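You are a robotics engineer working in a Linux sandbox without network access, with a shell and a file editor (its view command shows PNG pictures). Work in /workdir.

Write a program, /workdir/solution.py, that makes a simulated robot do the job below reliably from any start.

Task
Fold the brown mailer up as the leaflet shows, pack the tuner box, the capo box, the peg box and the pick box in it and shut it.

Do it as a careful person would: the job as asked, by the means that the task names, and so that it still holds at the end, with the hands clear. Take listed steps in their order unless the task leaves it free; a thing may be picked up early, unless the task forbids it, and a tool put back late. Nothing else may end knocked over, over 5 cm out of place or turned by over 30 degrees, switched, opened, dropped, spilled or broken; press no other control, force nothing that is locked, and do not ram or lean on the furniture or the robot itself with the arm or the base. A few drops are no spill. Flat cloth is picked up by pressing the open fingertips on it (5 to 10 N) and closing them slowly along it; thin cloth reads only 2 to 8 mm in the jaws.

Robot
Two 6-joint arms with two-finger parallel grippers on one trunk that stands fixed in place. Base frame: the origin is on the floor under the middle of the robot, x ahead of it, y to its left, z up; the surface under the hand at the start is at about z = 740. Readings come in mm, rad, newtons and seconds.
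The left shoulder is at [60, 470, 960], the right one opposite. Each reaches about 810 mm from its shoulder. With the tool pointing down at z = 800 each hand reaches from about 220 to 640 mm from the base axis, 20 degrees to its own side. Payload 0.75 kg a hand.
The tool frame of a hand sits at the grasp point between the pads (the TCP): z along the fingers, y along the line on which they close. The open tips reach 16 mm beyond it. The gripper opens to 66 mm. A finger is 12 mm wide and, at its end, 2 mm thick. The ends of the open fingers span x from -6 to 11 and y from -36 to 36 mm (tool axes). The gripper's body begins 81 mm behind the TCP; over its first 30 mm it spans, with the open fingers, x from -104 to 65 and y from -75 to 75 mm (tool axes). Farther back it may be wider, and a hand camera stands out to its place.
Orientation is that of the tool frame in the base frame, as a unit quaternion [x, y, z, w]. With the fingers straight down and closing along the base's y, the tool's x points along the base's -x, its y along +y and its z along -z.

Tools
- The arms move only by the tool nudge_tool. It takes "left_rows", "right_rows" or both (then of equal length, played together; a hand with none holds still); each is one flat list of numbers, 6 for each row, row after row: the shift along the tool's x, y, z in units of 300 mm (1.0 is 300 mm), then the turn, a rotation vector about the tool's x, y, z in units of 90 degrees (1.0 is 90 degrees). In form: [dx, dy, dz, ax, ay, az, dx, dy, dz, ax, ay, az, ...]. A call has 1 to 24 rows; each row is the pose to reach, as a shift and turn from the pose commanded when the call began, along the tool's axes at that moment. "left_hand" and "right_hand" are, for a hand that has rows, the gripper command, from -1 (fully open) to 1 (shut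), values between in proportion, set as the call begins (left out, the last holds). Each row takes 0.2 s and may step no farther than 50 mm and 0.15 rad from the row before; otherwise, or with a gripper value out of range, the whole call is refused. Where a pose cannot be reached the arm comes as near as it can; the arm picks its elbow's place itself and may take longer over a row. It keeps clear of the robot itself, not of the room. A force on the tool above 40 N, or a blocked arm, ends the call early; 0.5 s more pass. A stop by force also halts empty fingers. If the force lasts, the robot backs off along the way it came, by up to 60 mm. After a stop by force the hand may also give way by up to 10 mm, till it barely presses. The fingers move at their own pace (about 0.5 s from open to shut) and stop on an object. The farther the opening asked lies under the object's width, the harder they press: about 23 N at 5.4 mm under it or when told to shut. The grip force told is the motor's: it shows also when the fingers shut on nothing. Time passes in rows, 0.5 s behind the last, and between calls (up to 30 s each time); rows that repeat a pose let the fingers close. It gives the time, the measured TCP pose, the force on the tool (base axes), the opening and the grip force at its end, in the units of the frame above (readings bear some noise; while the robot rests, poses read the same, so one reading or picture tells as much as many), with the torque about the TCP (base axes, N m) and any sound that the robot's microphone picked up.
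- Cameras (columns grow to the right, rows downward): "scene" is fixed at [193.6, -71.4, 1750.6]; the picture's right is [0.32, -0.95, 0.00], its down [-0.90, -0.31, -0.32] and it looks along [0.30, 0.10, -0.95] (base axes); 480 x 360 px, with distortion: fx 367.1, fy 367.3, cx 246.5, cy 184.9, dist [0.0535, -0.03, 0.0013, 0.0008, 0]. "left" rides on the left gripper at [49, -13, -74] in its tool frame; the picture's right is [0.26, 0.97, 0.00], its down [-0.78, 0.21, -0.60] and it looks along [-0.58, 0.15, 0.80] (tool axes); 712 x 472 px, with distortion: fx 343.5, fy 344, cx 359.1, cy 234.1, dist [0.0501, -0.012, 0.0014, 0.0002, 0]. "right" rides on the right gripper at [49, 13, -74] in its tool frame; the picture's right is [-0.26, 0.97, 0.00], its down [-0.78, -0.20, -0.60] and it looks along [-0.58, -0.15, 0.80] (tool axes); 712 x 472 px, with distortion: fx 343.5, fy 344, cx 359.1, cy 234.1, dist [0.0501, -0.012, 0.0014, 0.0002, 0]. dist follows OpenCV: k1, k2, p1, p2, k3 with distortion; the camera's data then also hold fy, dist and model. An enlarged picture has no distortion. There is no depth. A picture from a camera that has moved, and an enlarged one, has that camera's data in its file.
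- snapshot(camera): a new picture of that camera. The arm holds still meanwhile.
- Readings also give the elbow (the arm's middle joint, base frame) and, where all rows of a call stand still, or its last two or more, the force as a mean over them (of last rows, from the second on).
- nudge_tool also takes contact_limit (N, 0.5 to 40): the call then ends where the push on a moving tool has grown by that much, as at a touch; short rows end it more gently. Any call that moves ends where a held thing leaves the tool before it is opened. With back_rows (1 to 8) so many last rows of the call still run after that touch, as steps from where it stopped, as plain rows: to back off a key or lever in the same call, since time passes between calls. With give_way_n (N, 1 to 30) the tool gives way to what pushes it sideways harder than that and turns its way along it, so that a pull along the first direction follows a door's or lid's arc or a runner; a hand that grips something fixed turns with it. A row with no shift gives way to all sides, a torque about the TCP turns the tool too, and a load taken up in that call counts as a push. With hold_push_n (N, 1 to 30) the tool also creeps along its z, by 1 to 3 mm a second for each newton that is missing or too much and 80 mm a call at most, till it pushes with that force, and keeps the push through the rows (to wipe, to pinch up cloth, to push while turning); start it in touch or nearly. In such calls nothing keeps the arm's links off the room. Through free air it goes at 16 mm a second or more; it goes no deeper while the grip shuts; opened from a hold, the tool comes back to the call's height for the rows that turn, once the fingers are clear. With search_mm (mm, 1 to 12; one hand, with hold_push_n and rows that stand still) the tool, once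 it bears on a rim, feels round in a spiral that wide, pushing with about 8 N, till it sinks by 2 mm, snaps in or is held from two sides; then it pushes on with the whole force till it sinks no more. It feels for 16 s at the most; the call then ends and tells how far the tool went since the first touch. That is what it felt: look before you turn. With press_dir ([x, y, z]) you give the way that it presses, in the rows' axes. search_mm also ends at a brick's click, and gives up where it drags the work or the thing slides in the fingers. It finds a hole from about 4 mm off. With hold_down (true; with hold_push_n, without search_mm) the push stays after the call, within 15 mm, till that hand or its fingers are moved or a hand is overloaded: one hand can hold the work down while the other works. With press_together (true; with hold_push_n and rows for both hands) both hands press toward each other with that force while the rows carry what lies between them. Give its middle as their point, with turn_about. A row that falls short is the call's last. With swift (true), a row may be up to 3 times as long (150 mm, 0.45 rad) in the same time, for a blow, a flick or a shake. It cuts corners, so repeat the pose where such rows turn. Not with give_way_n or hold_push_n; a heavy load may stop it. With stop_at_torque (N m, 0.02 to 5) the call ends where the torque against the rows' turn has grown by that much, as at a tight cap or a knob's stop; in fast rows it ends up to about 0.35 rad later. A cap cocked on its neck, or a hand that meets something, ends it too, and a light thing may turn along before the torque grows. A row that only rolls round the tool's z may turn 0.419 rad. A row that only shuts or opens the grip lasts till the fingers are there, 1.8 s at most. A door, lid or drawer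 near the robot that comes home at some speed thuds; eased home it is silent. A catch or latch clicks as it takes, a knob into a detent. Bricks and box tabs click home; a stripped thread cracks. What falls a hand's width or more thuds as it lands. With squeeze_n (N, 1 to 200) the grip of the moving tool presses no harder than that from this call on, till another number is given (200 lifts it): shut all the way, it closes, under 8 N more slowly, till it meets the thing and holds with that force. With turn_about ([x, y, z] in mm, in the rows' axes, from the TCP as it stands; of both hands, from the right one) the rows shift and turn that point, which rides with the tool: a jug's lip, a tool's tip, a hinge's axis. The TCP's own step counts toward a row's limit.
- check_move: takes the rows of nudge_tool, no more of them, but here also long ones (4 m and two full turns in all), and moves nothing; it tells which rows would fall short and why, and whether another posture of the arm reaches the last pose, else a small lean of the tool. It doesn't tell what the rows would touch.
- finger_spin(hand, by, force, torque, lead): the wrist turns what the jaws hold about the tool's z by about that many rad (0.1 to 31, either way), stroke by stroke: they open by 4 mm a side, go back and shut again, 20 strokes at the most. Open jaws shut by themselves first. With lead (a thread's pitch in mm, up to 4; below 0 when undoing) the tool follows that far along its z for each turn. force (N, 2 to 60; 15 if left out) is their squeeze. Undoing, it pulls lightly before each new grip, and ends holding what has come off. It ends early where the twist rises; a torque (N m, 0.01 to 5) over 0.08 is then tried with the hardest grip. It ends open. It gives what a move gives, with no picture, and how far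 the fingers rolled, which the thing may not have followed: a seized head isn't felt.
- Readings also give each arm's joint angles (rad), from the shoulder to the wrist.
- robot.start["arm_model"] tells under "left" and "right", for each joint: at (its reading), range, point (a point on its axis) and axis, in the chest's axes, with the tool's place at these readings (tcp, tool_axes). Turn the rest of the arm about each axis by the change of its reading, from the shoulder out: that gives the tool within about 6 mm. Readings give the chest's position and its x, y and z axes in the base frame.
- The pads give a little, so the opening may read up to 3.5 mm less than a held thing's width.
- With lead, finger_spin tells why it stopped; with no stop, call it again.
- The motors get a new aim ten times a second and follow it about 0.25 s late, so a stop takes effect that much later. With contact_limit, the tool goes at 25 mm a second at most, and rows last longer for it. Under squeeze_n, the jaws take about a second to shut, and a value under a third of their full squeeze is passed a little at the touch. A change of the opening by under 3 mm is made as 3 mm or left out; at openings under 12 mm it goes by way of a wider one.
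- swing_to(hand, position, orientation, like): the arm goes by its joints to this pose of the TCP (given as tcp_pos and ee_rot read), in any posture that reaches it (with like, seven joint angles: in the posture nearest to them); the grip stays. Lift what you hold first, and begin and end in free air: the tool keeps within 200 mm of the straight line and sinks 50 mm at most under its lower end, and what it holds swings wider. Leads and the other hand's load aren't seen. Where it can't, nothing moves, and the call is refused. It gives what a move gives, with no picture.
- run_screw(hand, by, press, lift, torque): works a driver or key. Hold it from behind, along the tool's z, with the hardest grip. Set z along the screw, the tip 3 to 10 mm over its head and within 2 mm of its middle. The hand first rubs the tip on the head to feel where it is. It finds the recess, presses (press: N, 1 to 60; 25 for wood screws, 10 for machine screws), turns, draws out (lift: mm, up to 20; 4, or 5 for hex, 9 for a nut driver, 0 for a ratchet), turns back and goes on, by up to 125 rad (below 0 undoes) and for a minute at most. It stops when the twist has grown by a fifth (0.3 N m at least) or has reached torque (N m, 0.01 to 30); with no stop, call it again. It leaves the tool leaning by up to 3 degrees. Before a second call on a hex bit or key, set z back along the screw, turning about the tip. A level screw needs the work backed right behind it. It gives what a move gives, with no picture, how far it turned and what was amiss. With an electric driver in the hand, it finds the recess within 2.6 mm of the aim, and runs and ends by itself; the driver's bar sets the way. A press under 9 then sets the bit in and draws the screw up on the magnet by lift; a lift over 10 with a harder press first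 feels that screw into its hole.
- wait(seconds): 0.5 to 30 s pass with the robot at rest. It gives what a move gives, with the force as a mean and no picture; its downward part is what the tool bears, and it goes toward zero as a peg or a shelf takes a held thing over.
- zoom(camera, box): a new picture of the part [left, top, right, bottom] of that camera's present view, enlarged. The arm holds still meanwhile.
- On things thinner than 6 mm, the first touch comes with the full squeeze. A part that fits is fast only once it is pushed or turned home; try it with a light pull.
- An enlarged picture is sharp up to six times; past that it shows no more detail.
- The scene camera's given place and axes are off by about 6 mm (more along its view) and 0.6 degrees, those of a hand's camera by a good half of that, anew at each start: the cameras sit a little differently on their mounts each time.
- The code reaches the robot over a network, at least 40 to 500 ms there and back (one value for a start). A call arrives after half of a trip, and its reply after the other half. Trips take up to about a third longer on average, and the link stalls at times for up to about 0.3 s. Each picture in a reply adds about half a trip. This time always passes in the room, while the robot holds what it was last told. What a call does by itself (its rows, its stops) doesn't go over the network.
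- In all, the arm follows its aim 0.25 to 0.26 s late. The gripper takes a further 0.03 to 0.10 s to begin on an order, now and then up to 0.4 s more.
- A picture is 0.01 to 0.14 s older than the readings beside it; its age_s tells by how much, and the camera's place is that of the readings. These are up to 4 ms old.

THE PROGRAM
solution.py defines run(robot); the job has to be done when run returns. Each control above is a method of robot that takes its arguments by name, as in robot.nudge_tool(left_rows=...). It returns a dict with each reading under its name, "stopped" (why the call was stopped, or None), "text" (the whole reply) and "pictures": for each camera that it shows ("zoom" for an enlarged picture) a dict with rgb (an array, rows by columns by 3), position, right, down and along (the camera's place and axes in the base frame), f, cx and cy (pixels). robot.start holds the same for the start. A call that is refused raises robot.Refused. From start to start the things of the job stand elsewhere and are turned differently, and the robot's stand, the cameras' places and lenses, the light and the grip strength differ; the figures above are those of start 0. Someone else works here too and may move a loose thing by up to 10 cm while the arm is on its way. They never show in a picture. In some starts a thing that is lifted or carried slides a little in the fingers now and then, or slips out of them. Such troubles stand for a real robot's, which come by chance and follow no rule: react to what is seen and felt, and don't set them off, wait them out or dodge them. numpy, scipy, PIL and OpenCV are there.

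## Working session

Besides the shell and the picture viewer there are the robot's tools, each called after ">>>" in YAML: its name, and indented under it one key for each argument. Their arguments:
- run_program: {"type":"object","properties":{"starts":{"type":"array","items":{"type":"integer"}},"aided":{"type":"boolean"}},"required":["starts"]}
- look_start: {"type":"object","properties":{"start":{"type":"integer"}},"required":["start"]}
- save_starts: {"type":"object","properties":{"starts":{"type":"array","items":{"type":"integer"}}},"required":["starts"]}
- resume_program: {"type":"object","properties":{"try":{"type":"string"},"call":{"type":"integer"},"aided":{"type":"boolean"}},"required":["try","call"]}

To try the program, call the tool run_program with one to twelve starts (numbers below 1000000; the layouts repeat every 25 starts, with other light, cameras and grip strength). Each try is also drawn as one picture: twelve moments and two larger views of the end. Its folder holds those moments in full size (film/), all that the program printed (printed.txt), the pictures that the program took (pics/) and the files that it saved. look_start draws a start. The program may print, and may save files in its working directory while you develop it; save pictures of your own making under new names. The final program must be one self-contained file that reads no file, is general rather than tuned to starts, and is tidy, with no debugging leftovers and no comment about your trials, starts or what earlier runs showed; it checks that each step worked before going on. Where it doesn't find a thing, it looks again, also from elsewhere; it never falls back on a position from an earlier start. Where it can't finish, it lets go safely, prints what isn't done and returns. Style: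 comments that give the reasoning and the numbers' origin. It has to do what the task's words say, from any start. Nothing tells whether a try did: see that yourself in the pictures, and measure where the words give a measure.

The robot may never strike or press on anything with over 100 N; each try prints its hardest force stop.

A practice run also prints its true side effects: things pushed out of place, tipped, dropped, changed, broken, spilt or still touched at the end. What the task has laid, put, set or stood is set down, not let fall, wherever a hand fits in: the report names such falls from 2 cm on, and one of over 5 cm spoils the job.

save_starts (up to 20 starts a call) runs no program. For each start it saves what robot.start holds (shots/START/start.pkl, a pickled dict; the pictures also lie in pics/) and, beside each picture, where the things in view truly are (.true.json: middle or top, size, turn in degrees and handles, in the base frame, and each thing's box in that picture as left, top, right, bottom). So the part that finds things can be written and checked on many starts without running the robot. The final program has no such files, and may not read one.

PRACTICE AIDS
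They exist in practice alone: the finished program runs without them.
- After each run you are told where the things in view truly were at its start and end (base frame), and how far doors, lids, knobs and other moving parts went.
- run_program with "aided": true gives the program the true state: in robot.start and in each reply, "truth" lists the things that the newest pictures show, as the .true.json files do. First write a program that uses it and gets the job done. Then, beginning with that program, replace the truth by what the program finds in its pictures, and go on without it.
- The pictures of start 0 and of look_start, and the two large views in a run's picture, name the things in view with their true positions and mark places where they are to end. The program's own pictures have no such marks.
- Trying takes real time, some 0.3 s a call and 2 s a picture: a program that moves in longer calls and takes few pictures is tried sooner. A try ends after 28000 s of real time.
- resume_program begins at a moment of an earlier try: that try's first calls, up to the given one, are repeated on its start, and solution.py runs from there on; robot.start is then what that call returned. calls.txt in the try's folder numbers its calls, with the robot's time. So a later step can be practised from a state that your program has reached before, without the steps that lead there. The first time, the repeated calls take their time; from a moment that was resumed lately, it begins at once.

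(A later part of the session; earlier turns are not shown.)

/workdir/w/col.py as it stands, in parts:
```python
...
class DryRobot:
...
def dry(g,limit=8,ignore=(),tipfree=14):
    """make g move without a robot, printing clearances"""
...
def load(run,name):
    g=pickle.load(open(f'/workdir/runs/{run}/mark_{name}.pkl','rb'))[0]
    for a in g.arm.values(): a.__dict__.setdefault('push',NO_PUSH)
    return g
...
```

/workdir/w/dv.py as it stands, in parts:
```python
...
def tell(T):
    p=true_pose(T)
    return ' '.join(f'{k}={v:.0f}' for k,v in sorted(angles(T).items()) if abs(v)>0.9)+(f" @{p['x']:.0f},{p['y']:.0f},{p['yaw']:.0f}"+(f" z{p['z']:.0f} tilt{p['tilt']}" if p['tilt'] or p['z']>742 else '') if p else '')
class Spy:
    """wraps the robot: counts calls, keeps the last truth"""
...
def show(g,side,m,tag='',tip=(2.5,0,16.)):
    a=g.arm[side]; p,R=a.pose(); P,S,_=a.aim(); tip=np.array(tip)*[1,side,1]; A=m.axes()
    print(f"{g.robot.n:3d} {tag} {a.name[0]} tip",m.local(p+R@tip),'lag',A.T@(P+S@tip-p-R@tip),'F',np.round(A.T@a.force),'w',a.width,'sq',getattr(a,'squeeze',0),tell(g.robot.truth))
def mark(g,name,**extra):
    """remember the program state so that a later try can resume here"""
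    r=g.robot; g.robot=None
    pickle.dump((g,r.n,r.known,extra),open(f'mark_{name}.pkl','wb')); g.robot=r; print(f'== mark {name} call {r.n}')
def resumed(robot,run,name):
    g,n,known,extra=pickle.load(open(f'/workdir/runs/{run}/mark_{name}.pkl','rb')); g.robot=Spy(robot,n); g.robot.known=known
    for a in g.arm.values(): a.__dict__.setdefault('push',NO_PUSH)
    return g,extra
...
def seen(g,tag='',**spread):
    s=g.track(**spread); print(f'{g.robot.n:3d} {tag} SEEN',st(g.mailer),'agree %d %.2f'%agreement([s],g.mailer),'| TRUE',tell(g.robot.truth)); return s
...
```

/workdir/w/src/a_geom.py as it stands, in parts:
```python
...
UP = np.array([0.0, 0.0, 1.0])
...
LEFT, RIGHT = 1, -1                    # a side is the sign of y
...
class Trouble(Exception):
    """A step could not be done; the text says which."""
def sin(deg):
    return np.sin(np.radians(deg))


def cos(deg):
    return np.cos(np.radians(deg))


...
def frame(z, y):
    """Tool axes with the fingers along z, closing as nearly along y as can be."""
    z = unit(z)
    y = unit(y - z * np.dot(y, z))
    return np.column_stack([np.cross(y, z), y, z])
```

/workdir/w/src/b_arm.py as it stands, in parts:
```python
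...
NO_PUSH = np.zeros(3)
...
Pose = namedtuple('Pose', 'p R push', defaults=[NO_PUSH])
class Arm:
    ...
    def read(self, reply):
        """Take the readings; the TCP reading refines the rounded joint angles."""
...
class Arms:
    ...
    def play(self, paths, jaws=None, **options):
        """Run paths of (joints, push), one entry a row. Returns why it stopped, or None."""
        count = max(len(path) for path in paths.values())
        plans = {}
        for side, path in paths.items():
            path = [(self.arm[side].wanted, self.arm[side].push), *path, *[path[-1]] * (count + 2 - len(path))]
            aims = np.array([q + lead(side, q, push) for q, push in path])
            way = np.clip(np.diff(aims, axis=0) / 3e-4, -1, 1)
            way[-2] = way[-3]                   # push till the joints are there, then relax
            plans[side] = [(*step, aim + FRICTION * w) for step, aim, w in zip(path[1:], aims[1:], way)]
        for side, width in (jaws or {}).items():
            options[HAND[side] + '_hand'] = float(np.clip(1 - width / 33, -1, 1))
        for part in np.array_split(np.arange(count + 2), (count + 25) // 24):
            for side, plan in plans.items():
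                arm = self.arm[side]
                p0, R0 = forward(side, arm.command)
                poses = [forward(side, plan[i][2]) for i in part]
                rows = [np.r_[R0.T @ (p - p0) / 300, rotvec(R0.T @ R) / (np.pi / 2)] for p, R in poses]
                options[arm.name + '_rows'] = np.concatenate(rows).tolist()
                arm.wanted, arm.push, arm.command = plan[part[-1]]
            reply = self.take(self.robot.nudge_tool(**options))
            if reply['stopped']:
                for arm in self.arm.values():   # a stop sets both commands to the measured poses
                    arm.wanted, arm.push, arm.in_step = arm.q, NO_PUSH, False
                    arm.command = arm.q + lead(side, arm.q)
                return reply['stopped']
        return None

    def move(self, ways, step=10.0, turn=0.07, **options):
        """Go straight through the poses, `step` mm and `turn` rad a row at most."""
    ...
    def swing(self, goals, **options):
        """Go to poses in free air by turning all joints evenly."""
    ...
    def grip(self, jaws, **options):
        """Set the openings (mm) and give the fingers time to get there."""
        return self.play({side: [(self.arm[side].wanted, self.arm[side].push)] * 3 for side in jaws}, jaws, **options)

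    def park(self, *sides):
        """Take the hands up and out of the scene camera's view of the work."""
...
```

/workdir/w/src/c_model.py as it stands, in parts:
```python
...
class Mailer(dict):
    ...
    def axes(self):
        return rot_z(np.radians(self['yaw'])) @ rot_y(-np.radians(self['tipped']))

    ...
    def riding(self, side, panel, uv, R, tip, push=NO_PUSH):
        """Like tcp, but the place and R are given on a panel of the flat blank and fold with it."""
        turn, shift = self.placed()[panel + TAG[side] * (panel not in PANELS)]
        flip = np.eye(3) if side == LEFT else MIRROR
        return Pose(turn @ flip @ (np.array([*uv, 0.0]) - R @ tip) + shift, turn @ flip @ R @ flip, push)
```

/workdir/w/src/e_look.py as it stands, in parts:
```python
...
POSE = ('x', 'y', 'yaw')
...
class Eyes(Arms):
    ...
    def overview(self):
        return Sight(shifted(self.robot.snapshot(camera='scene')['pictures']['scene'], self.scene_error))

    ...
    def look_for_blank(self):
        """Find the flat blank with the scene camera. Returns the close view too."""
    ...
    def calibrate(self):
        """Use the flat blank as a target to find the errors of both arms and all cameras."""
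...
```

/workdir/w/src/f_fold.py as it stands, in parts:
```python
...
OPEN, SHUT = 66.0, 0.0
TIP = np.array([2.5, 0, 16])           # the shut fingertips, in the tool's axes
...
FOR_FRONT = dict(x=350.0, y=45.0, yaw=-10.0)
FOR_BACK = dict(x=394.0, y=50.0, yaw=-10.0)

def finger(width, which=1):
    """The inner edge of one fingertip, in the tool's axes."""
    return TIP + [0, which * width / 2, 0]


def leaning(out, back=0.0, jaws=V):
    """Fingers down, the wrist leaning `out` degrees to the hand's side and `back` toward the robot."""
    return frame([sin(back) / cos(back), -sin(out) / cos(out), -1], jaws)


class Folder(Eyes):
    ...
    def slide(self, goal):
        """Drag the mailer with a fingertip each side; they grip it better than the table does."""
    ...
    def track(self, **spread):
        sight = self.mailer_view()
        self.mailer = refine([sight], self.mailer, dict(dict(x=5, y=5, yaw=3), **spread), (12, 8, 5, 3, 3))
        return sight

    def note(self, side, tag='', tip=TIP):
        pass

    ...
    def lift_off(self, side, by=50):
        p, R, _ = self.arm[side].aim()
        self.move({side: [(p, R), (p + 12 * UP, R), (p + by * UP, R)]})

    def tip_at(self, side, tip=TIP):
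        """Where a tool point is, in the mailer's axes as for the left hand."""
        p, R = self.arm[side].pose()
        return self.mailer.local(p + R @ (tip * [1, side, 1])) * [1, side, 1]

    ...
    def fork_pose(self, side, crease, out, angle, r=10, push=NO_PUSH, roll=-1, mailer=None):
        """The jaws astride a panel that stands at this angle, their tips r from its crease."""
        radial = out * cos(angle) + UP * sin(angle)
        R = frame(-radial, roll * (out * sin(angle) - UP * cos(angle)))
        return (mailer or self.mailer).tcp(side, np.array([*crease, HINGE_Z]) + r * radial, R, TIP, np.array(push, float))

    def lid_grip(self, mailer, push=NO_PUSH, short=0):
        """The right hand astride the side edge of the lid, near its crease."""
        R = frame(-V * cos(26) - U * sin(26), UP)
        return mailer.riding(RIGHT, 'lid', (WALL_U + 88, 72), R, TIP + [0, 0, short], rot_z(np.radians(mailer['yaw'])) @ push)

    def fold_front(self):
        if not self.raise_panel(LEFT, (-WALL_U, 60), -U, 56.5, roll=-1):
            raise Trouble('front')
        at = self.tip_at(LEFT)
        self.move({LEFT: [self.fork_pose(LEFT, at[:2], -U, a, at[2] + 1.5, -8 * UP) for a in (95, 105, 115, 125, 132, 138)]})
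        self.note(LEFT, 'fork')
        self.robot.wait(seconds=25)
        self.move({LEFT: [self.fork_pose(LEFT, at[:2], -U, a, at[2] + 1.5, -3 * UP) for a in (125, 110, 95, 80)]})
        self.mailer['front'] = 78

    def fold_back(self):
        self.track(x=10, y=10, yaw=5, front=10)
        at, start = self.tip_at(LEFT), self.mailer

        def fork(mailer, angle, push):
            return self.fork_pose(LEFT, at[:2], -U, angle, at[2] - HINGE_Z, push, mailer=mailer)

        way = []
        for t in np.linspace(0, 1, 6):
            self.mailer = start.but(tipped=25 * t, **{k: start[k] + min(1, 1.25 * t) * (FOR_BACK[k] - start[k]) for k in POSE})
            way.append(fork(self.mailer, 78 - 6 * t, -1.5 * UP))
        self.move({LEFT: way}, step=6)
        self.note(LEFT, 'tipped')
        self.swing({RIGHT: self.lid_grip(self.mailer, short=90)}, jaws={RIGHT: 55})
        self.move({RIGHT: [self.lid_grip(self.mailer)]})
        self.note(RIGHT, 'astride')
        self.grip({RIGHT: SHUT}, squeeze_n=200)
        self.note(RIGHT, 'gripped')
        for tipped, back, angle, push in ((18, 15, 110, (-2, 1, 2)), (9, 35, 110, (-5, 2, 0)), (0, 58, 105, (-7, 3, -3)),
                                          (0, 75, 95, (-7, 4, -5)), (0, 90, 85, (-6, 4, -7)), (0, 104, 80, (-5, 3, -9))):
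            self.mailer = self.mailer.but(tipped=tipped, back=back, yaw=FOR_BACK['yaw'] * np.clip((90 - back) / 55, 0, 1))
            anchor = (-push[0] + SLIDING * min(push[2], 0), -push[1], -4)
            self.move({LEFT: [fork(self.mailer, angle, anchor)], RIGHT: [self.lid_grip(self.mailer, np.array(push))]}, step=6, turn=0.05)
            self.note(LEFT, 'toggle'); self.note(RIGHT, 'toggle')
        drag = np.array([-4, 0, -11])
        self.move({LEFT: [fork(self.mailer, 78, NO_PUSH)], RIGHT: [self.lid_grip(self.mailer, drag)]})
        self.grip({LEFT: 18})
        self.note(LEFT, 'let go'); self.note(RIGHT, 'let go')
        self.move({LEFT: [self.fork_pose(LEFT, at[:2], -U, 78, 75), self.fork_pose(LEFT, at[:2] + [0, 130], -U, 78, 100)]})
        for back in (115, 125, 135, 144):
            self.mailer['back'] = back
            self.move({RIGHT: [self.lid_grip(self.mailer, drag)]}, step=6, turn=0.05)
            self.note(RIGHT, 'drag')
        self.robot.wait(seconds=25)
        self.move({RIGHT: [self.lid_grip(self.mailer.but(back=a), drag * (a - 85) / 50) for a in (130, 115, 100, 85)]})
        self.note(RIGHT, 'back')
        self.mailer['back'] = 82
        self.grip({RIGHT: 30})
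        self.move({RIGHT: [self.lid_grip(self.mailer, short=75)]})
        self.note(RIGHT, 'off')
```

>>> resume_program:
  try: "runs/036_start1"
  call: 90
  aided: true

```text
start 1: the program ran to its end; ended at 276 s after 23 calls; force stops 0; side effects: starter box front is still touched; picture: runs/037_start1/film.png
truly, at the start (base frame, mm): brown mailer middle [323.0, -29.0, 741.0], turned -101.0 degrees; tuner box middle [378.0, 284.0, 750.0], turned -118.0 degrees; brown mailer inside top [327.0, -30.0, 743.0], turned -101.0 degrees; capo box middle [513.0, 248.0, 749.0], turned -106.0 degrees; peg box middle [564.0, -276.0, 750.0], turned -86.0 degrees; pick box middle [352.0, -281.0, 749.0], turned -80.0 degrees; brown mailer left inner wall middle [360.0, 152.0, 741.0], turned to 0.0 degrees (shut 90.0, open 0.0); brown mailer left wall top middle [354.0, 122.0, 741.0], turned to 0.0 degrees (shut 90.0, open 0.0); brown mailer left outer wall middle [347.0, 90.0, 741.0], turned to -0.0 degrees (shut 90.0, open 0.0); brown mailer left back ear middle [427.0, 66.0, 741.0], turned to 0.0 degrees (shut 90.0, open 0.0); brown mailer left front ear middle [265.0, 99.0, 741.0], turned to -0.0 degrees (shut 90.0, open 0.0); brown mailer left lid wing middle [508.0, 38.0, 741.0], turned to 0.0 degrees (shut 90.0, open 0.0); brown mailer right outer wall middle [299.0, -149.0, 741.0], turned to -0.0 degrees (shut 90.0, open 0.0); brown mailer right wall top middle [292.0, -180.0, 741.0], turned to 0.0 degrees (shut 90.0, open 0.0); brown mailer right inner wall middle [286.0, -211.0, 741.0], turned to 0.0 degrees (shut 90.0, open 0.0); brown mailer right back ear middle [381.0, -158.0, 741.0], turned to 0.0 degrees (shut 90.0, open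 0.0)
truly, at the end (base frame, mm): brown mailer middle [365.0, 34.0, 858.0], turned -98.0 degrees; tuner box middle [378.0, 284.0, 750.0], turned -118.0 degrees; brown mailer inside top [369.0, 33.0, 858.0], turned -98.0 degrees; capo box middle [513.0, 248.0, 749.0], turned -106.0 degrees; peg box middle [564.0, -276.0, 750.0], turned -86.0 degrees; pick box middle [352.0, -281.0, 749.0], turned -80.0 degrees; brown mailer left front ear middle [330.0, 154.0, 911.0], turned to 0.0 degrees (shut 90.0, open 0.0); brown mailer front wall middle [315.0, 40.0, 912.0], turned to 61.6 degrees (shut 90.0, open 0.0); brown mailer left outer wall middle [381.0, 155.0, 859.0], turned to 0.4 degrees (shut 90.0, open 0.0); brown mailer left wall top middle [386.0, 186.0, 859.0], turned to 0.3 degrees (shut 90.0, open 0.0); brown mailer left inner wall middle [390.0, 217.0, 859.0], turned to -0.0 degrees (shut 90.0, open 0.0); brown mailer left back ear middle [454.0, 137.0, 821.0], turned to 0.5 degrees (shut 90.0, open 0.0); brown mailer back wall middle [440.0, 24.0, 821.0], turned to 0.9 degrees (shut 90.0, open 0.0); brown mailer right front ear middle [300.0, -73.0, 910.0], turned to 0.3 degrees (shut 90.0, open 0.0); brown mailer right outer wall middle [349.0, -87.0, 858.0], turned to 0.2 degrees (shut 90.0, open 0.0); brown mailer right wall top middle [345.0, -119.0, 858.0], turned to 0.2 degrees (shut 90.0, open 0.0)
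truly, parts that move: brown mailer left inner wall turns from 90 (shut) to 0 (open) degrees: 0 at the start, 0 to 0 on the way, -0 at the end; brown mailer left wall top turns from 90 (shut) to 0 (open) degrees: 0 at the start, 0 to 0.4 on the way, 0.3 at the end; brown mailer left outer wall turns from 90 (shut) to 0 (open) degrees: -0 at the start, -0 to 0.6 on the way, 0.4 at the end; brown mailer left back ear turns from 90 (shut) to 0 (open) degrees: 0 at the start, 0 to 0.5 on the way, 0.5 at the end; brown mailer left front ear turns from 90 (shut) to 0 (open) degrees: -0 at the start, -0 to 0.1 on the way, 0 at the end; brown mailer left lid wing turns from 90 (shut) to 0 (open) degrees: 0 at the start, 0 to 0.4 on the way, 0.4 at the end; brown mailer right outer wall turns from 90 (shut) to 0 (open) degrees: -0 at the start, -0 to 0.3 on the way, 0.2 at the end; brown mailer right wall top turns from 90 (shut) to 0 (open) degrees: 0 at the start, 0 to 0.4 on the way, 0.2 at the end
90 T [ -70. -129.  -15.] F [-2.   1.4 -0.1] hand 90.1 w 2.0 21.5 front=89 @345,38,-8
100 T [141.  13. -36.] F [-2.2  0.1  0.7] hand 100.2 w 2.0 21.3 front=99 @345,38,-8
110 T [-205. -324.  -10.] F [-5.7  4.7  1.7] hand 109.8 w 2.2 20.8 front=109 @347,38,-8
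120 T [-301. -402.  106.] F [-5.6  5.2  2.8] hand 119.7 w 2.0 21.0 front=118 @348,37,-8
130 T [-298. -555.   54.] F [-7.5  4.3  3.7] hand 129.5 w 2.3 21.4 front=124 @349,37,-8
136 T [-190. -346.   71.] F [-9.5  5.   3.6] hand 135.1 w 2.5 21.1 front=129 @350,37,-8
130 T [-106. -286.   79.] F [ 0.8 -1.3  2.7] hand 129.6 w 2.4 20.7 front=124 @350,37,-8
120 T [ 331.  211. -137.] F [ 8.3 -6.1  3.8] hand 119.6 w 2.2 21.3 front=118 @350,37,-8
110 T [ 113. -133.  -87.] F [ 0.4 -1.6  0. ] hand 109.8 w 2.2 21.2 front=109 @349,37,-8
100 T [  3. 184.  -5.] F [ 2.4 -0.5  1.7] hand 100.2 w 2.0 20.2 front=99 @348,38,-8
90 T [108. -65. -16.] F [ 1.4 -0.9 -0.4] hand 90.1 w 2.0 21.3 front=90 @347,38,-8
80 T [31. 35. 36.] F [ 1.2 -1.1  1.5] hand 80.5 w 2.0 20.3 front=80 @346,39,-8
70 T [-88.  44. -53.] F [-0.1  0.6  1. ] hand 70.3 w 2.0 21.0 front=70 @345,39,-8
  !! call 104 left hand out of reach, approached as far as the arm can: row 1 (row 1: the arm would meet the robot's body; short by 5.0 mm and 0.017 rad)
60 T [282.  84. 130.] F [ 1.5 -2.7  1.5] hand 68.9 w 2.0 21.4 front=69 @345,38,-8
70 T [190.  88.  57.] F [-0.2  0.8  3.7] hand 78.4 w 2.0 21.1 front=77 @345,37,-8 z742 tilt1
80 T [-116. -277.  -80.] F [-3.2  4.2  3.5] hand 88.4 w 2.0 20.7 front=88 @343,37,-8
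z10 T [ -12. -162.  -24.] F [ 1.9 -2.7 -4. ] hand 88.6 w 2.0 21.6 front=86 @347,37,-8 z745 tilt2
z30 T [-136.  -79.   50.] F [ 3.2 -3.6 -4.1] hand 88.5 w 2.0 20.8 back=1 front=82 @351,36,-8 z761 tilt6
z60 T [251.  86.  20.] F [ 3.2 -3.6 -2.5] hand 88.6 w 2.0 20.9 back=1 front=77 @355,35,-8 z786 tilt11
z100 T [304. 204.  -9.] F [ 6.9 -7.4 -2.5] hand 88.5 w 2.0 20.9 back=1 front=70 @360,34,-8 z818 tilt18
z150 T [209. 326.  49.] F [ 6.3 -6.6 -1.3] hand 88.3 w 2.0 20.9 front=62 @365,34,-8 z858 tilt27
front=62 @365,34,-8 z858 tilt27
```

```bash
cd /workdir/w
python - <<'E'
s=open('src/b_arm.py').read()
s=s.replace("""            if reply['stopped']:
""","""            stopped = reply['stopped'] or ('out of reach' in reply['text'] and 'a row fell short')
            if stopped:
""").replace("return reply['stopped']","return stopped")
open('src/b_arm.py','w').write(s)
s=open('src/f_fold.py').read()
a=s.index('    def lid_grip'); b=s.index('    def fold_front'); c=s.index('    def fold_back')
s=s[:a]+'''    def lid_grip(self, mailer, push=NO_PUSH, short=0, pitch=0, tip=TIP, at=(WALL_U + 88, 72)):
        """The right hand astride the side edge of the lid, near its crease."""
        R = frame(-(V * cos(26) + U * sin(26)) * cos(pitch) - UP * sin(pitch), UP)
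        return mailer.riding(RIGHT, 'lid', at, R, tip + [0, 0, short], mailer.axes() @ push)

'''+s[b:c]+'''    def fold_back(self):
        self.track(x=10, y=10, yaw=5, front=10)
        at, start = self.tip_at(LEFT), self.mailer

        def fork(angle, lift=0, push=NO_PUSH):
            p, R, push = self.fork_pose(LEFT, at[:2], -U, angle, at[2] - HINGE_Z, push)
            return Pose(p + lift * UP, R, push)

        def scoop(v):
            return self.lid_grip(start, pitch=36, tip=finger(50, -1) + [0, 4, 0], at=(WALL_U + 88 + (v - 72) * 0.3, v))

        self.move({LEFT: [fork(90), fork(92, 60, UP)]}, step=6)
        self.note(LEFT, 'lifted')
        p, R, _ = scoop(145)
        self.swing({RIGHT: (p + 70 * UP, R)}, jaws={RIGHT: 50})
        self.move({RIGHT: [scoop(145), scoop(100)]}, step=6)
        self.note(RIGHT, 'under', finger(50, -1))
        self.mailer = start.but(back=45)
        self.move({LEFT: [fork(110, push=-3 * UP)], RIGHT: [self.lid_grip(self.mailer, pitch=10, tip=finger(50, -1))]}, step=5, turn=0.05)
        self.note(RIGHT, 'carried', finger(50, -1))
        self.mailer = start.but(back=58)
        self.move({RIGHT: [self.lid_grip(self.mailer, tip=finger(30, -1))]}, step=5)
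        self.move({RIGHT: [self.lid_grip(self.mailer)]}, step=5, jaws={RIGHT: SHUT}, squeeze_n=200)
        self.note(RIGHT, 'gripped')
        if not 1 < self.arm[RIGHT].width < 6:
            raise Trouble('lid missed')
        for back, angle, yaw, push in ((75, 95, 0.5, (-2.5, 1, -2)), (90, 85, 0, (-2.5, 1, -3)), (104, 80, 0, (-2.5, 1, -4))):
            self.mailer = start.but(back=back, yaw=start['yaw'] * yaw, x=start['x'] + 15 * (1 - yaw))
            self.move({LEFT: [fork(angle, push=(1, -1, -3))], RIGHT: [self.lid_grip(self.mailer, np.array(push))]}, step=6, turn=0.05)
            self.note(LEFT, 'toggle'); self.note(RIGHT, 'toggle')
        drag = np.array([-2, 0, -5])
        self.move({LEFT: [fork(78)], RIGHT: [self.lid_grip(self.mailer, drag)]})
        self.grip({LEFT: 18})
        self.note(LEFT, 'let go'); self.note(RIGHT, 'let go')
        self.move({LEFT: [self.fork_pose(LEFT, at[:2], -U, 78, 75), self.fork_pose(LEFT, at[:2] + [0, 130], -U, 78, 100)]})
        for back in (115, 125, 135, 142):
            self.mailer['back'] = back
            self.move({RIGHT: [self.lid_grip(self.mailer, drag)]}, step=6, turn=0.05)
            self.note(RIGHT, 'drag')
        self.robot.wait(seconds=25)
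        self.move({RIGHT: [self.lid_grip(self.mailer.but(back=a), drag * (a - 85) / 50) for a in (130, 115, 100, 85)]})
        self.note(RIGHT, 'back')
        self.mailer['back'] = 82
        self.grip({RIGHT: 30})
        self.move({RIGHT: [self.lid_grip(self.mailer, short=75)]})
        self.note(RIGHT, 'off')
'''
open('src/f_fold.py','w').write(s)
E
cat > t1.py <<'E'
from col import *
g=dry(load('036_start1','front'),ignore=('front','lid','wingR','frontearL'))
Folder.track=lambda g,**k:None
DryRobot.wait=lambda s,**k:None
Trouble.__init__=lambda s,*a: print('TROUBLE',a)
import f_fold
g.mailer=g.mailer.but(x=342,y=39,yaw=-8)
src=open('src/f_fold.py').read().replace("raise Trouble('lid missed')","pass"); ns={}; exec(compile(src,'f','exec'),ns); ns['Folder'].fold_back(g); g.park()
E
python t1.py; cat > ../solution.py <<'E'
import sys
sys.path.insert(0,'/workdir/w')
from col import *
def run(robot):
    g,_=resumed(robot,'036_start1','front')
    g.fold_back(); g.park(); seen(g,x=15,y=15,yaw=6,back=10,lid=10,front=8); mark(g,'walls')
E
```

```text
fold_back:146 n=13    
fold_back:149 n=29    
fold_back:150 n=20 Rf+/table:-0@12   
fold_back:153 n=16 Rf+/table:3@0   
fold_back:156 n=4    
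fold_back:157 n=3    
fold_back:163 n=7    
fold_back:163 n=6    
fold_back:163 n=5    
fold_back:166 n=1    
fold_back:167 n=3    
fold_back:169 n=22    
fold_back:172 n=4    
fold_back:172 n=4    
fold_back:172 n=4    
fold_back:172 n=3 Rf-/frontearR:4@2 Rbar/table:5@2 Rdummy/innerR:6@2 Rdummy/table:8@2   
fold_back:175 n=15 Rdummy/innerR:7@0   
fold_back:178 n=3    
fold_back:179 n=8    
<module>:8 n=20    
```

```bash
cd /workdir/w; sed -i 's/finger(50, -1) + \[0, 4, 0\]/finger(50, -1) - [0, 5, 0]/' src/f_fold.py; python t1.py | head -4
```

```text
fold_back:146 n=13    
fold_back:149 n=29    
fold_back:150 n=20 Rf+/table:7@16   
fold_back:153 n=15    
```

>>> resume_program:
  try: "runs/036_start1"
  call: 90
  aided: true

```text
start 1: the program ran to its end; ended at 329 s after 24 calls; force stops 0; side effects: none; picture: runs/038_start1/film.png
truly, at the start (base frame, mm): brown mailer middle [323.0, -29.0, 741.0], turned -101.0 degrees; tuner box middle [378.0, 284.0, 750.0], turned -118.0 degrees; brown mailer inside top [327.0, -30.0, 743.0], turned -101.0 degrees; capo box middle [513.0, 248.0, 749.0], turned -106.0 degrees; peg box middle [564.0, -276.0, 750.0], turned -86.0 degrees; pick box middle [352.0, -281.0, 749.0], turned -80.0 degrees; brown mailer left inner wall middle [360.0, 152.0, 741.0], turned to 0.0 degrees (shut 90.0, open 0.0); brown mailer left wall top middle [354.0, 122.0, 741.0], turned to 0.0 degrees (shut 90.0, open 0.0); brown mailer left outer wall middle [347.0, 90.0, 741.0], turned to -0.0 degrees (shut 90.0, open 0.0); brown mailer left back ear middle [427.0, 66.0, 741.0], turned to 0.0 degrees (shut 90.0, open 0.0); brown mailer left front ear middle [265.0, 99.0, 741.0], turned to -0.0 degrees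 (shut 90.0, open 0.0); brown mailer left lid wing middle [508.0, 38.0, 741.0], turned to 0.0 degrees (shut 90.0, open 0.0); brown mailer right outer wall middle [299.0, -149.0, 741.0], turned to -0.0 degrees (shut 90.0, open 0.0); brown mailer right wall top middle [292.0, -180.0, 741.0], turned to 0.0 degrees (shut 90.0, open 0.0); brown mailer right inner wall middle [286.0, -211.0, 741.0], turned to 0.0 degrees (shut 90.0, open 0.0); brown mailer right back ear middle [381.0, -158.0, 741.0], turned to 0.0 degrees (shut 90.0, open 0.0)
truly, at the end (base frame, mm): brown mailer middle [353.0, 56.0, 746.0], turned -94.0 degrees; tuner box middle [380.0, 287.0, 750.0], turned -117.0 degrees; brown mailer inside top [357.0, 56.0, 748.0], turned -94.0 degrees; capo box middle [513.0, 248.0, 749.0], turned -106.0 degrees; peg box middle [564.0, -276.0, 750.0], turned -86.0 degrees; pick box middle [352.0, -281.0, 749.0], turned -80.0 degrees; brown mailer left inner wall middle [365.0, 240.0, 760.0], turned to 1.4 degrees (shut 90.0, open 0.0); brown mailer left front ear middle [298.0, 173.0, 777.0], turned to -0.8 degrees (shut 90.0, open 0.0); brown mailer left wall top middle [363.0, 209.0, 755.0], turned to 1.5 degrees (shut 90.0, open 0.0); brown mailer left lid wing middle [452.0, 148.0, 856.0], turned to 0.3 degrees (shut 90.0, open 0.0); brown mailer left outer wall middle [361.0, 178.0, 753.0], turned to 2.3 degrees (shut 90.0, open 0.0); brown mailer left back ear middle [425.0, 165.0, 777.0], turned to -1.3 degrees (shut 90.0, open 0.0); brown mailer right inner wall middle [341.0, -129.0, 742.0], turned to 0.3 degrees (shut 90.0, open 0.0); brown mailer right lid wing middle [439.0, -57.0, 847.0], turned to 0.7 degrees (shut 90.0, open 0.0); brown mailer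 tuck flap middle [472.0, 40.0, 925.0], turned to 0.0 degrees (shut 90.0, open 0.0); brown mailer right wall top middle [343.0, -97.0, 741.0], turned to 0.5 degrees (shut 90.0, open 0.0)
truly, parts that move: brown mailer left inner wall turns from 90 (shut) to 0 (open) degrees: 0 at the start, 0 to 3.7 on the way, 1.4 at the end; brown mailer left wall top turns from 90 (shut) to 0 (open) degrees: 0 at the start, 0 to 4.5 on the way, 1.5 at the end; brown mailer left outer wall turns from 90 (shut) to 0 (open) degrees: -0 at the start, -0 to 2.6 on the way, 2.3 at the end; brown mailer left back ear turns from 90 (shut) to 0 (open) degrees: 0 at the start, -1.3 to 0.5 on the way, -1.3 at the end; brown mailer left front ear turns from 90 (shut) to 0 (open) degrees: -0 at the start, -2.7 to 0.1 on the way, -0.8 at the end; brown mailer left lid wing turns from 90 (shut) to 0 (open) degrees: 0 at the start, 0 to 0.3 on the way, 0.3 at the end; brown mailer right outer wall turns from 90 (shut) to 0 (open) degrees: -0 at the start, -0 to 2.2 on the way, 1.9 at the end; brown mailer right wall top turns from 90 (shut) to 0 (open) degrees: 0 at the start, 0 to 0.5 on the way, 0.5 at the end
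16
 98 gripped r tip [108.3 -77.1  74.8] lag [-6.2  5.1  1.3] F [-2. -5.  0.] w 3.6 sq 21.3 back=13 front=124 frontearL=-3 lid=9 outerL=2 topL=1 wingR=9 @349,42,-6 z762 tilt19
 99 toggle l tip [-56.4  69.9   5.4] lag [ 0.7 -5.8 -0.2] F [-4.  8. 11.] w 2.0 sq 21.5 back=14 front=118 frontearL=-3 lid=13 outerL=2 topL=1 wingR=12 @348,42,-5 z763 tilt23
 99 toggle r tip [ 91.4 -85.1  82.2] lag [-13.1  13.1   4.3] F [ 6. -3.  0.] w 4.4 sq 20.7 back=14 front=118 frontearL=-3 lid=13 outerL=2 topL=1 wingR=12 @348,42,-5 z763 tilt23
100 toggle l tip [-56.1  68.8   5.3] lag [-0.2 -4.8 -0.1] F [-4.  6.  4.] w 2.0 sq 21.1 back=72 front=96 frontearL=-1 lid=4 outerL=2 topL=1 wingR=3 @361,41,0 z752 tilt11
100 toggle r tip [ 61.4 -83.5  82.8] lag [-5.9 11.5  6.7] F [ 4. -5.  1.] w 2.2 sq 21.1 back=72 front=96 frontearL=-1 lid=4 outerL=2 topL=1 wingR=3 @361,41,0 z752 tilt11
101 toggle l tip [-55.7  68.3   5.3] lag [-0.9 -4.3 -0.2] F [-4.  6.  9.] w 2.0 sq 21.1 front=88 frontearL=-1 outerL=3 topL=2 @362,41,0 z749 tilt8
101 toggle r tip [ 39.2 -83.8  74.8] lag [-5.  11.8 12.1] F [ 5. -5.  0.] w 2.2 sq 20.6 front=88 frontearL=-1 outerL=3 topL=2 @362,41,0 z749 tilt8
103 let go l tip [-58.6  66.2   5.1] lag [ 1.8 -2.2  0.1] F [-2.  3.  1.] w 18.2 sq 0.6 back=95 front=82 outerL=2 topL=3 wingR=-2 @351,48,-2 z748 tilt6
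103 let go r tip [ 30.1 -78.8  72.1] lag [ 4.1  6.8 14.8] F [ 2. -2.  1.] w 2.0 sq 20.8 back=95 front=82 outerL=2 topL=3 wingR=-2 @351,48,-2 z748 tilt6
105 drag r tip [  5.9 -73.   66.5] lag [12.4  1.  14.8] F [ 1.  1. -2.] w 2.2 sq 21.3 back=99 innerL=1 outerR=2 topL=1 wingR=-3 @329,57,-3 z748 tilt4
106 drag r tip [ -8.2 -72.9  59. ] lag [13.2  0.9 14.6] F [1. 1. 0.] w 2.2 sq 21.2 innerL=1 outerR=2 topL=2 wingR=-2 @321,56,-1 z746 tilt2
107 drag r tip [-20.4 -70.8  51.4] lag [13.7 -1.2 12.3] F [-1. -1.  1.] w 2.2 sq 20.7 backearR=-2 innerL=4 outerR=2 topL=4 wingR=-2 @319,56,0 z744 tilt2
108 drag r tip [-27.7 -69.7  44.9] lag [13.9 -2.3 10.8] F [-0.  0.  5.] w 2.2 sq 21.2 backearR=-2 innerL=4 outerR=2 topL=4 wingR=-2 @320,57,0 z744 tilt2
110 back r tip [ 63.2 -72.2  87.9] lag [-0.   0.2  1.2] F [ 1.  1. -1.] w 2.0 sq 21.0 back=70 innerL=1 outerR=1 topL=1 @366,55,0 z757 tilt14
112 off r tip [  72.4 -140.1  118.4] lag [-0.1  0.7  2.8] F [ 2.  1. -3.] w 30.0 sq 0.1 innerL=1 outerL=2 outerR=2 topL=2 @353,56,-4 z746 tilt3
114  SEEN x=348.9 y=52.7 yaw=-4.0 front=73 back=70 agree 319 0.66 | TRUE backearL=-1 innerL=1 outerL=2 topL=2 @353,56,-4 z746 tilt3
== mark walls call 114
```

```bash
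cd /workdir; head -5 runs/038_start1/printed.txt | cut -c1-200; python - <<'E'
import json,glob
f=sorted(glob.glob('runs/038_start1/pics/*.png'))[-1]; print(f)
for t in json.load(open(f.replace('.png','.true.json')))['things'] if glob.glob(f.replace('.png','.true.json')) else []: print(t['name'],t.get('now'))
import cv2; cv2.imwrite('w/a.png',cv2.imread(f))
E
```

```text
 92 lifted l tip [-55.8  65.   63.5] lag [-0.  -1.   1.8] F [ 1. -1. -3.] w 2.0 sq 21.5 front=80 @346,37,-8 z789 tilt11
 95 under r tip [ 154.4 -101.9    4.8] lag [-3.8  4.6  0.7] F [-4. -4.  0.] w 50.3 sq 0.2 back=1 front=80 wingR=2 @348,38,-6 z790 tilt11
 96 carried r tip [124.6 -79.3  57.1] lag [-6.9  7.3  6.6] F [ 4. -0. -4.] w 50.8 sq 1.1 back=8 front=122 lid=2 outerL=1 topL=1 wingR=12 @351,43,-5 z758 tilt16
 98 gripped r tip [108.3 -77.1  74.8] lag [-6.2  5.1  1.3] F [-2. -5.  0.] w 3.6 sq 21.3 back=13 front=124 frontearL=-3 lid=9 outerL=2 topL=1 wingR=9 @349,42,-6 z762 tilt19
 99 toggle l tip [-56.4  69.9   5.4] lag [ 0.7 -5.8 -0.2] F [-4.  8. 11.] w 2.0 sq 21.5 back=14 front=118 frontearL=-3 lid=13 outerL=2 topL=1 wingR=12 @348,42,-5 z763 tilt23
runs/038_start1/pics/148_zoom.png
```

View /workdir/w/a.png

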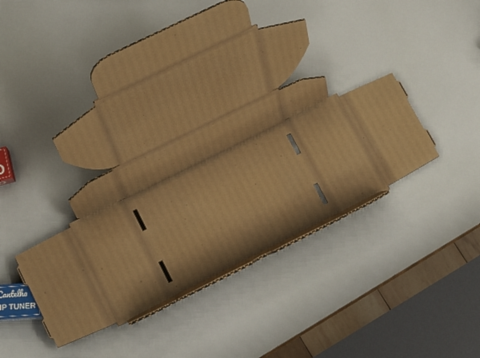

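```bash
cd /workdir/w
python - <<'E'
s=open('src/f_fold.py').read()
c=s.index('    def fold_back')
s=s[:c]+'''    def fold_back(self):
        self.track(x=10, y=10, yaw=5, front=10)
        at, start = self.tip_at(LEFT), self.mailer

        def fork(angle, lift=0, push=NO_PUSH, r=0):
            p, R, push = self.fork_pose(LEFT, at[:2], -U, angle, at[2] - HINGE_Z + r, push)
            return Pose(p + lift * UP, R, push)

        def scoop(v):
            return self.lid_grip(start, pitch=36, tip=finger(50, -1) - [0, 5, 0], at=(WALL_U + 88 + (v - 72) * 0.3, v))

        def carry(pitch, push=NO_PUSH, **state):
            self.mailer = start.but(**state)
            return self.lid_grip(self.mailer, push, pitch=pitch, tip=finger(50, -1) + [0, 1.5, 0], at=(WALL_U + 88, 68))

        self.move({LEFT: [fork(90), fork(92, 60, UP)]}, step=6)
        self.note(LEFT, 'lifted')
        p, R, _ = scoop(145)
        self.swing({RIGHT: (p + 70 * UP, R)}, jaws={RIGHT: 50})
        self.move({RIGHT: [scoop(145), scoop(100)]}, step=6)
        self.note(RIGHT, 'under', finger(50, -1))
        self.move({LEFT: [fork(78)], RIGHT: [carry(10, tipped=19)]}, step=5, turn=0.05)
        self.note(RIGHT, 'carried', finger(50, -1))
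        self.grip({LEFT: 24})
        self.move({LEFT: [fork(78, r=80)]})
        R = leaning(30, 15)
        self.swing({LEFT: start.tcp(LEFT, (10, -10, 110), R, TIP)}, jaws={LEFT: SHUT})
        self.move({LEFT: [start.tcp(LEFT, (10, -10, 30), R, TIP)]})
        self.note(LEFT, 'over')
        for tipped, back, force in ((12, 15, 3), (6, 30, 4), (0, 48, 7)):
            way = {RIGHT: [carry(6, 2 * UP, tipped=tipped, back=back)],
                   LEFT: [start.tcp(LEFT, (10, -10, CARD + 67 * sin(tipped)), R, TIP, -force * UP)]}
            self.move(way, step=4)
            self.note(LEFT, 'break'); self.note(RIGHT, 'break', finger(50, -1))
        self.mailer = start.but(back=56)
        self.move({RIGHT: [self.lid_grip(self.mailer)]}, step=8, jaws={RIGHT: SHUT}, squeeze_n=200)
        self.note(RIGHT, 'gripped')
        if not 1 < self.arm[RIGHT].width < 6:
            raise Trouble('lid missed')
        self.move({RIGHT: [self.lid_grip(start.but(back=a), np.array([-1, 0, -1])) for a in (66, 76, 86)]}, step=6, turn=0.05)
        self.note(RIGHT, 'up')
        self.mailer = start.but(back=86)
        self.lift_off(LEFT, 100)
        self.park(LEFT)
        self.note(RIGHT, 'alone')
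        drag = np.array([-1, 0, -3])
        for back in (100, 115, 125, 135, 142):
            self.mailer['back'] = back
            self.move({RIGHT: [self.lid_grip(self.mailer, drag)]}, step=6, turn=0.05)
            self.note(RIGHT, 'drag')
        self.overview(); self.note(RIGHT, 'drag')
        self.robot.wait(seconds=25)
        self.move({RIGHT: [self.lid_grip(self.mailer.but(back=a), drag * (a - 85) / 50) for a in (130, 115, 100, 85)]})
        self.note(RIGHT, 'back')
        self.mailer['back'] = 82
        self.grip({RIGHT: 30})
        self.move({RIGHT: [self.lid_grip(self.mailer, short=75)]})
        self.note(RIGHT, 'off')
'''
open('src/f_fold.py','w').write(s)
s=open('dv.py').read()
s=s.replace("""tell(g.robot.truth))
def mark""","""tell(g.robot.truth))
def full(g,tag=''): g.overview(); print(f'{g.robot.n:3d} {tag} TRUE',tell(g.robot.truth))
def mark""")
open('dv.py','w').write(s)
E
sed -i 's/^DryRobot.wait/Folder.overview=lambda g:None\nDryRobot.wait/; s/ignore=(.*)/ignore=("wingR","frontearL"))/' t1.py; python t1.py; cat > ../solution.py <<'E'
import sys
sys.path.insert(0,'/workdir/w')
from col import *
def run(robot):
    g=Folder(Spy(robot)); g.park(); g.calibrate(); mark(g,'cal')
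    for k in range(3):
        g.slide(FOR_FRONT); g.park(); g.mailer=g.look_for_blank()[0]; seen(g)
        if abs(g.mailer['x']-FOR_FRONT['x'])<5 and abs(g.mailer['y']-FOR_FRONT['y'])<10 and abs(g.mailer['yaw']-FOR_FRONT['yaw'])<3: break
    mark(g,'flat')
    g.fold_front(); mark(g,'front')
    g.fold_back(); g.park(); seen(g,x=15,y=15,yaw=6,back=10,lid=10,front=8); full(g); mark(g,'walls')
E
```

```text
fold_back:150 n=13 Lf-/front:-9@4 Lf+/front:2@0   
fold_back:153 n=29    
fold_back:154 n=20 Rf+/table:7@16   
fold_back:156 n=13 Lf-/front:-9@12 Rf-/lid:-7@0 Rf+/lid:-2@12 Lf+/front:8@12   
fold_back:158 n=3 Lf-/front:-4@0 Rf+/lid:-2@0   
fold_back:159 n=9 Rf+/lid:-2@0 Lbar/deck:-1@2 Lf-/front:0@0   
fold_back:161 n=16 Rf+/lid:-2@0   
fold_back:162 n=9 Rf+/lid:-2@0  q4=0.25 
fold_back:167 n=4 Rf+/lid:-1@0  q4=0.23 
fold_back:167 n=3 Rf+/lid:-0@2 Lcam/front:4@2  q4=0.22 
fold_back:167 n=4 Lcam/front:-2@3 Rf+/lid:-0@3 Lf+/floor:8@3  q4=0.21 
fold_back:170 n=2 Rf+/lid:-6@0 Lcam/front:-2@0 Rf-/lid:-0@1 Lf+/floor:8@0   
fold_back:174 n=12 Rf+/lid:-5@0 Lcam/front:-2@0 Rf-/lid:4@0 Lf+/floor:8@0   
lift_off:62 n=13 Ldummy/lid:-21@0 Ldummy/flap:-18@6 Ldummy/wingL:-9@0 Lcam/front:-2@0 Rf-/lid:-0@0 Rf+/lid:-0@0  q4=0.21 
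fold_back:178 n=13 Rf-/lid:-0@0 Rf+/lid:-0@0   
fold_back:183 n=5 Rf-/lid:-2@2 Rf+/lid:-0@4   
fold_back:183 n=6 Rf-/lid:-5@4 Rf+/lid:-0@5   
fold_back:183 n=4 Rf-/lid:-5@2 Rf+/lid:-0@3   
fold_back:183 n=4 Rf-/lid:-5@2 Rf+/lid:-0@3   
TROUBLE ('a joint of the right arm is at its end',)Traceback (most recent call last):
  File "/workdir/w/t1.py", line 9, in <module>
    src=open('src/f_fold.py').read().replace("raise Trouble('lid missed')","pass"); ns={}; exec(compile(src,'f','exec'),ns); ns['Folder'].fold_back(g); g.park()
                                                                                                                             ~~~~~~~~~~~~~~~~~~~~~~^^^
  File "f", line 183, in fold_back
  File "/workdir/w/src/b_arm.py", line 195, in move
    raise Trouble('a joint of the %s arm is at its end' % HAND[side])
a_geom.Trouble: a joint of the right arm is at its end
```

```bash
cd /workdir/w; python - <<'E'
s=open('src/f_fold.py').read()
s=s.replace("self.move({LEFT: [fork(78)], RIGHT: [carry(10, tipped=19)]}","self.move({LEFT: [fork(86)], RIGHT: [carry(10, tipped=19)]}")
s=s.replace("""        self.grip({LEFT: 24})
        self.move({LEFT: [fork(78, r=80)]})
        R = leaning(30, 15)
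""","""        self.grip({LEFT: 34})
        self.move({LEFT: [fork(88, r=80)]})
        R = leaning(12, 10, U)
""").replace("(10, -10, ","(25, -10, ").replace("CARD + 67 * sin(tipped)","CARD + 82 * sin(tipped)")
s=s.replace("for a in (66, 76, 86)]}","for a in (62, 68)]}").replace("start.but(back=86)","start.but(back=68)")
s=s.replace("""        self.lift_off(LEFT, 100)
""","""        self.move({LEFT: [start.tcp(LEFT, at, R, TIP) for at in ((25, -10, CARD), (22, -10, 15), (0, 20, 110))]})
""")
s=s.replace("""        for back in (100, 115, 125, 135, 142):
            self.mailer['back'] = back
""","""        for back in (80, 92, 104, 115, 125, 135, 142):
            t = min(1, (back - 68) / 45)
            self.mailer = start.but(back=back, **{k: start[k] + t * (FOR_BACK[k] - start[k]) for k in POSE})
""").replace("FOR_BACK = dict(x=394.0, y=50.0, yaw=-10.0)","FOR_BACK = dict(x=360.0, y=20.0, yaw=2.0)")
open('src/f_fold.py','w').write(s)
E
sed -i 's/ignore=(.*)/ignore=("wingR","frontearL"))/' t1.py;  python t1.py | sed 's/Rf.\/lid:[-0-9@]* //g'
```

```text
fold_back:150 n=13 Lf-/front:-9@4 Lf+/front:2@0   
fold_back:153 n=29    
fold_back:154 n=20 Rf+/table:7@16   
fold_back:156 n=13 Lf-/front:-2@12   
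fold_back:158 n=3 Lf-/front:-6@0   
fold_back:159 n=9 Lf-/front:-3@0   
fold_back:161 n=5   
fold_back:162 n=9   
fold_back:167 n=3   
fold_back:167 n=3   
fold_back:167 n=4   
fold_back:170 n=2   
fold_back:174 n=6   
fold_back:177 n=15 Lbar/lid:5@0   
fold_back:178 n=16   
fold_back:184 n=5   
fold_back:184 n=5   
fold_back:184 n=5   
fold_back:184 n=4   
fold_back:184 n=4   
fold_back:184 n=4   
fold_back:184 n=3 Rf-/frontearR:4@2 Rbar/table:5@2 Rdummy/innerR:6@2 Rdummy/table:8@2   
fold_back:188 n=15 Rdummy/innerR:7@0   
fold_back:191 n=3    
fold_back:192 n=8    
<module>:9 n=20    
```

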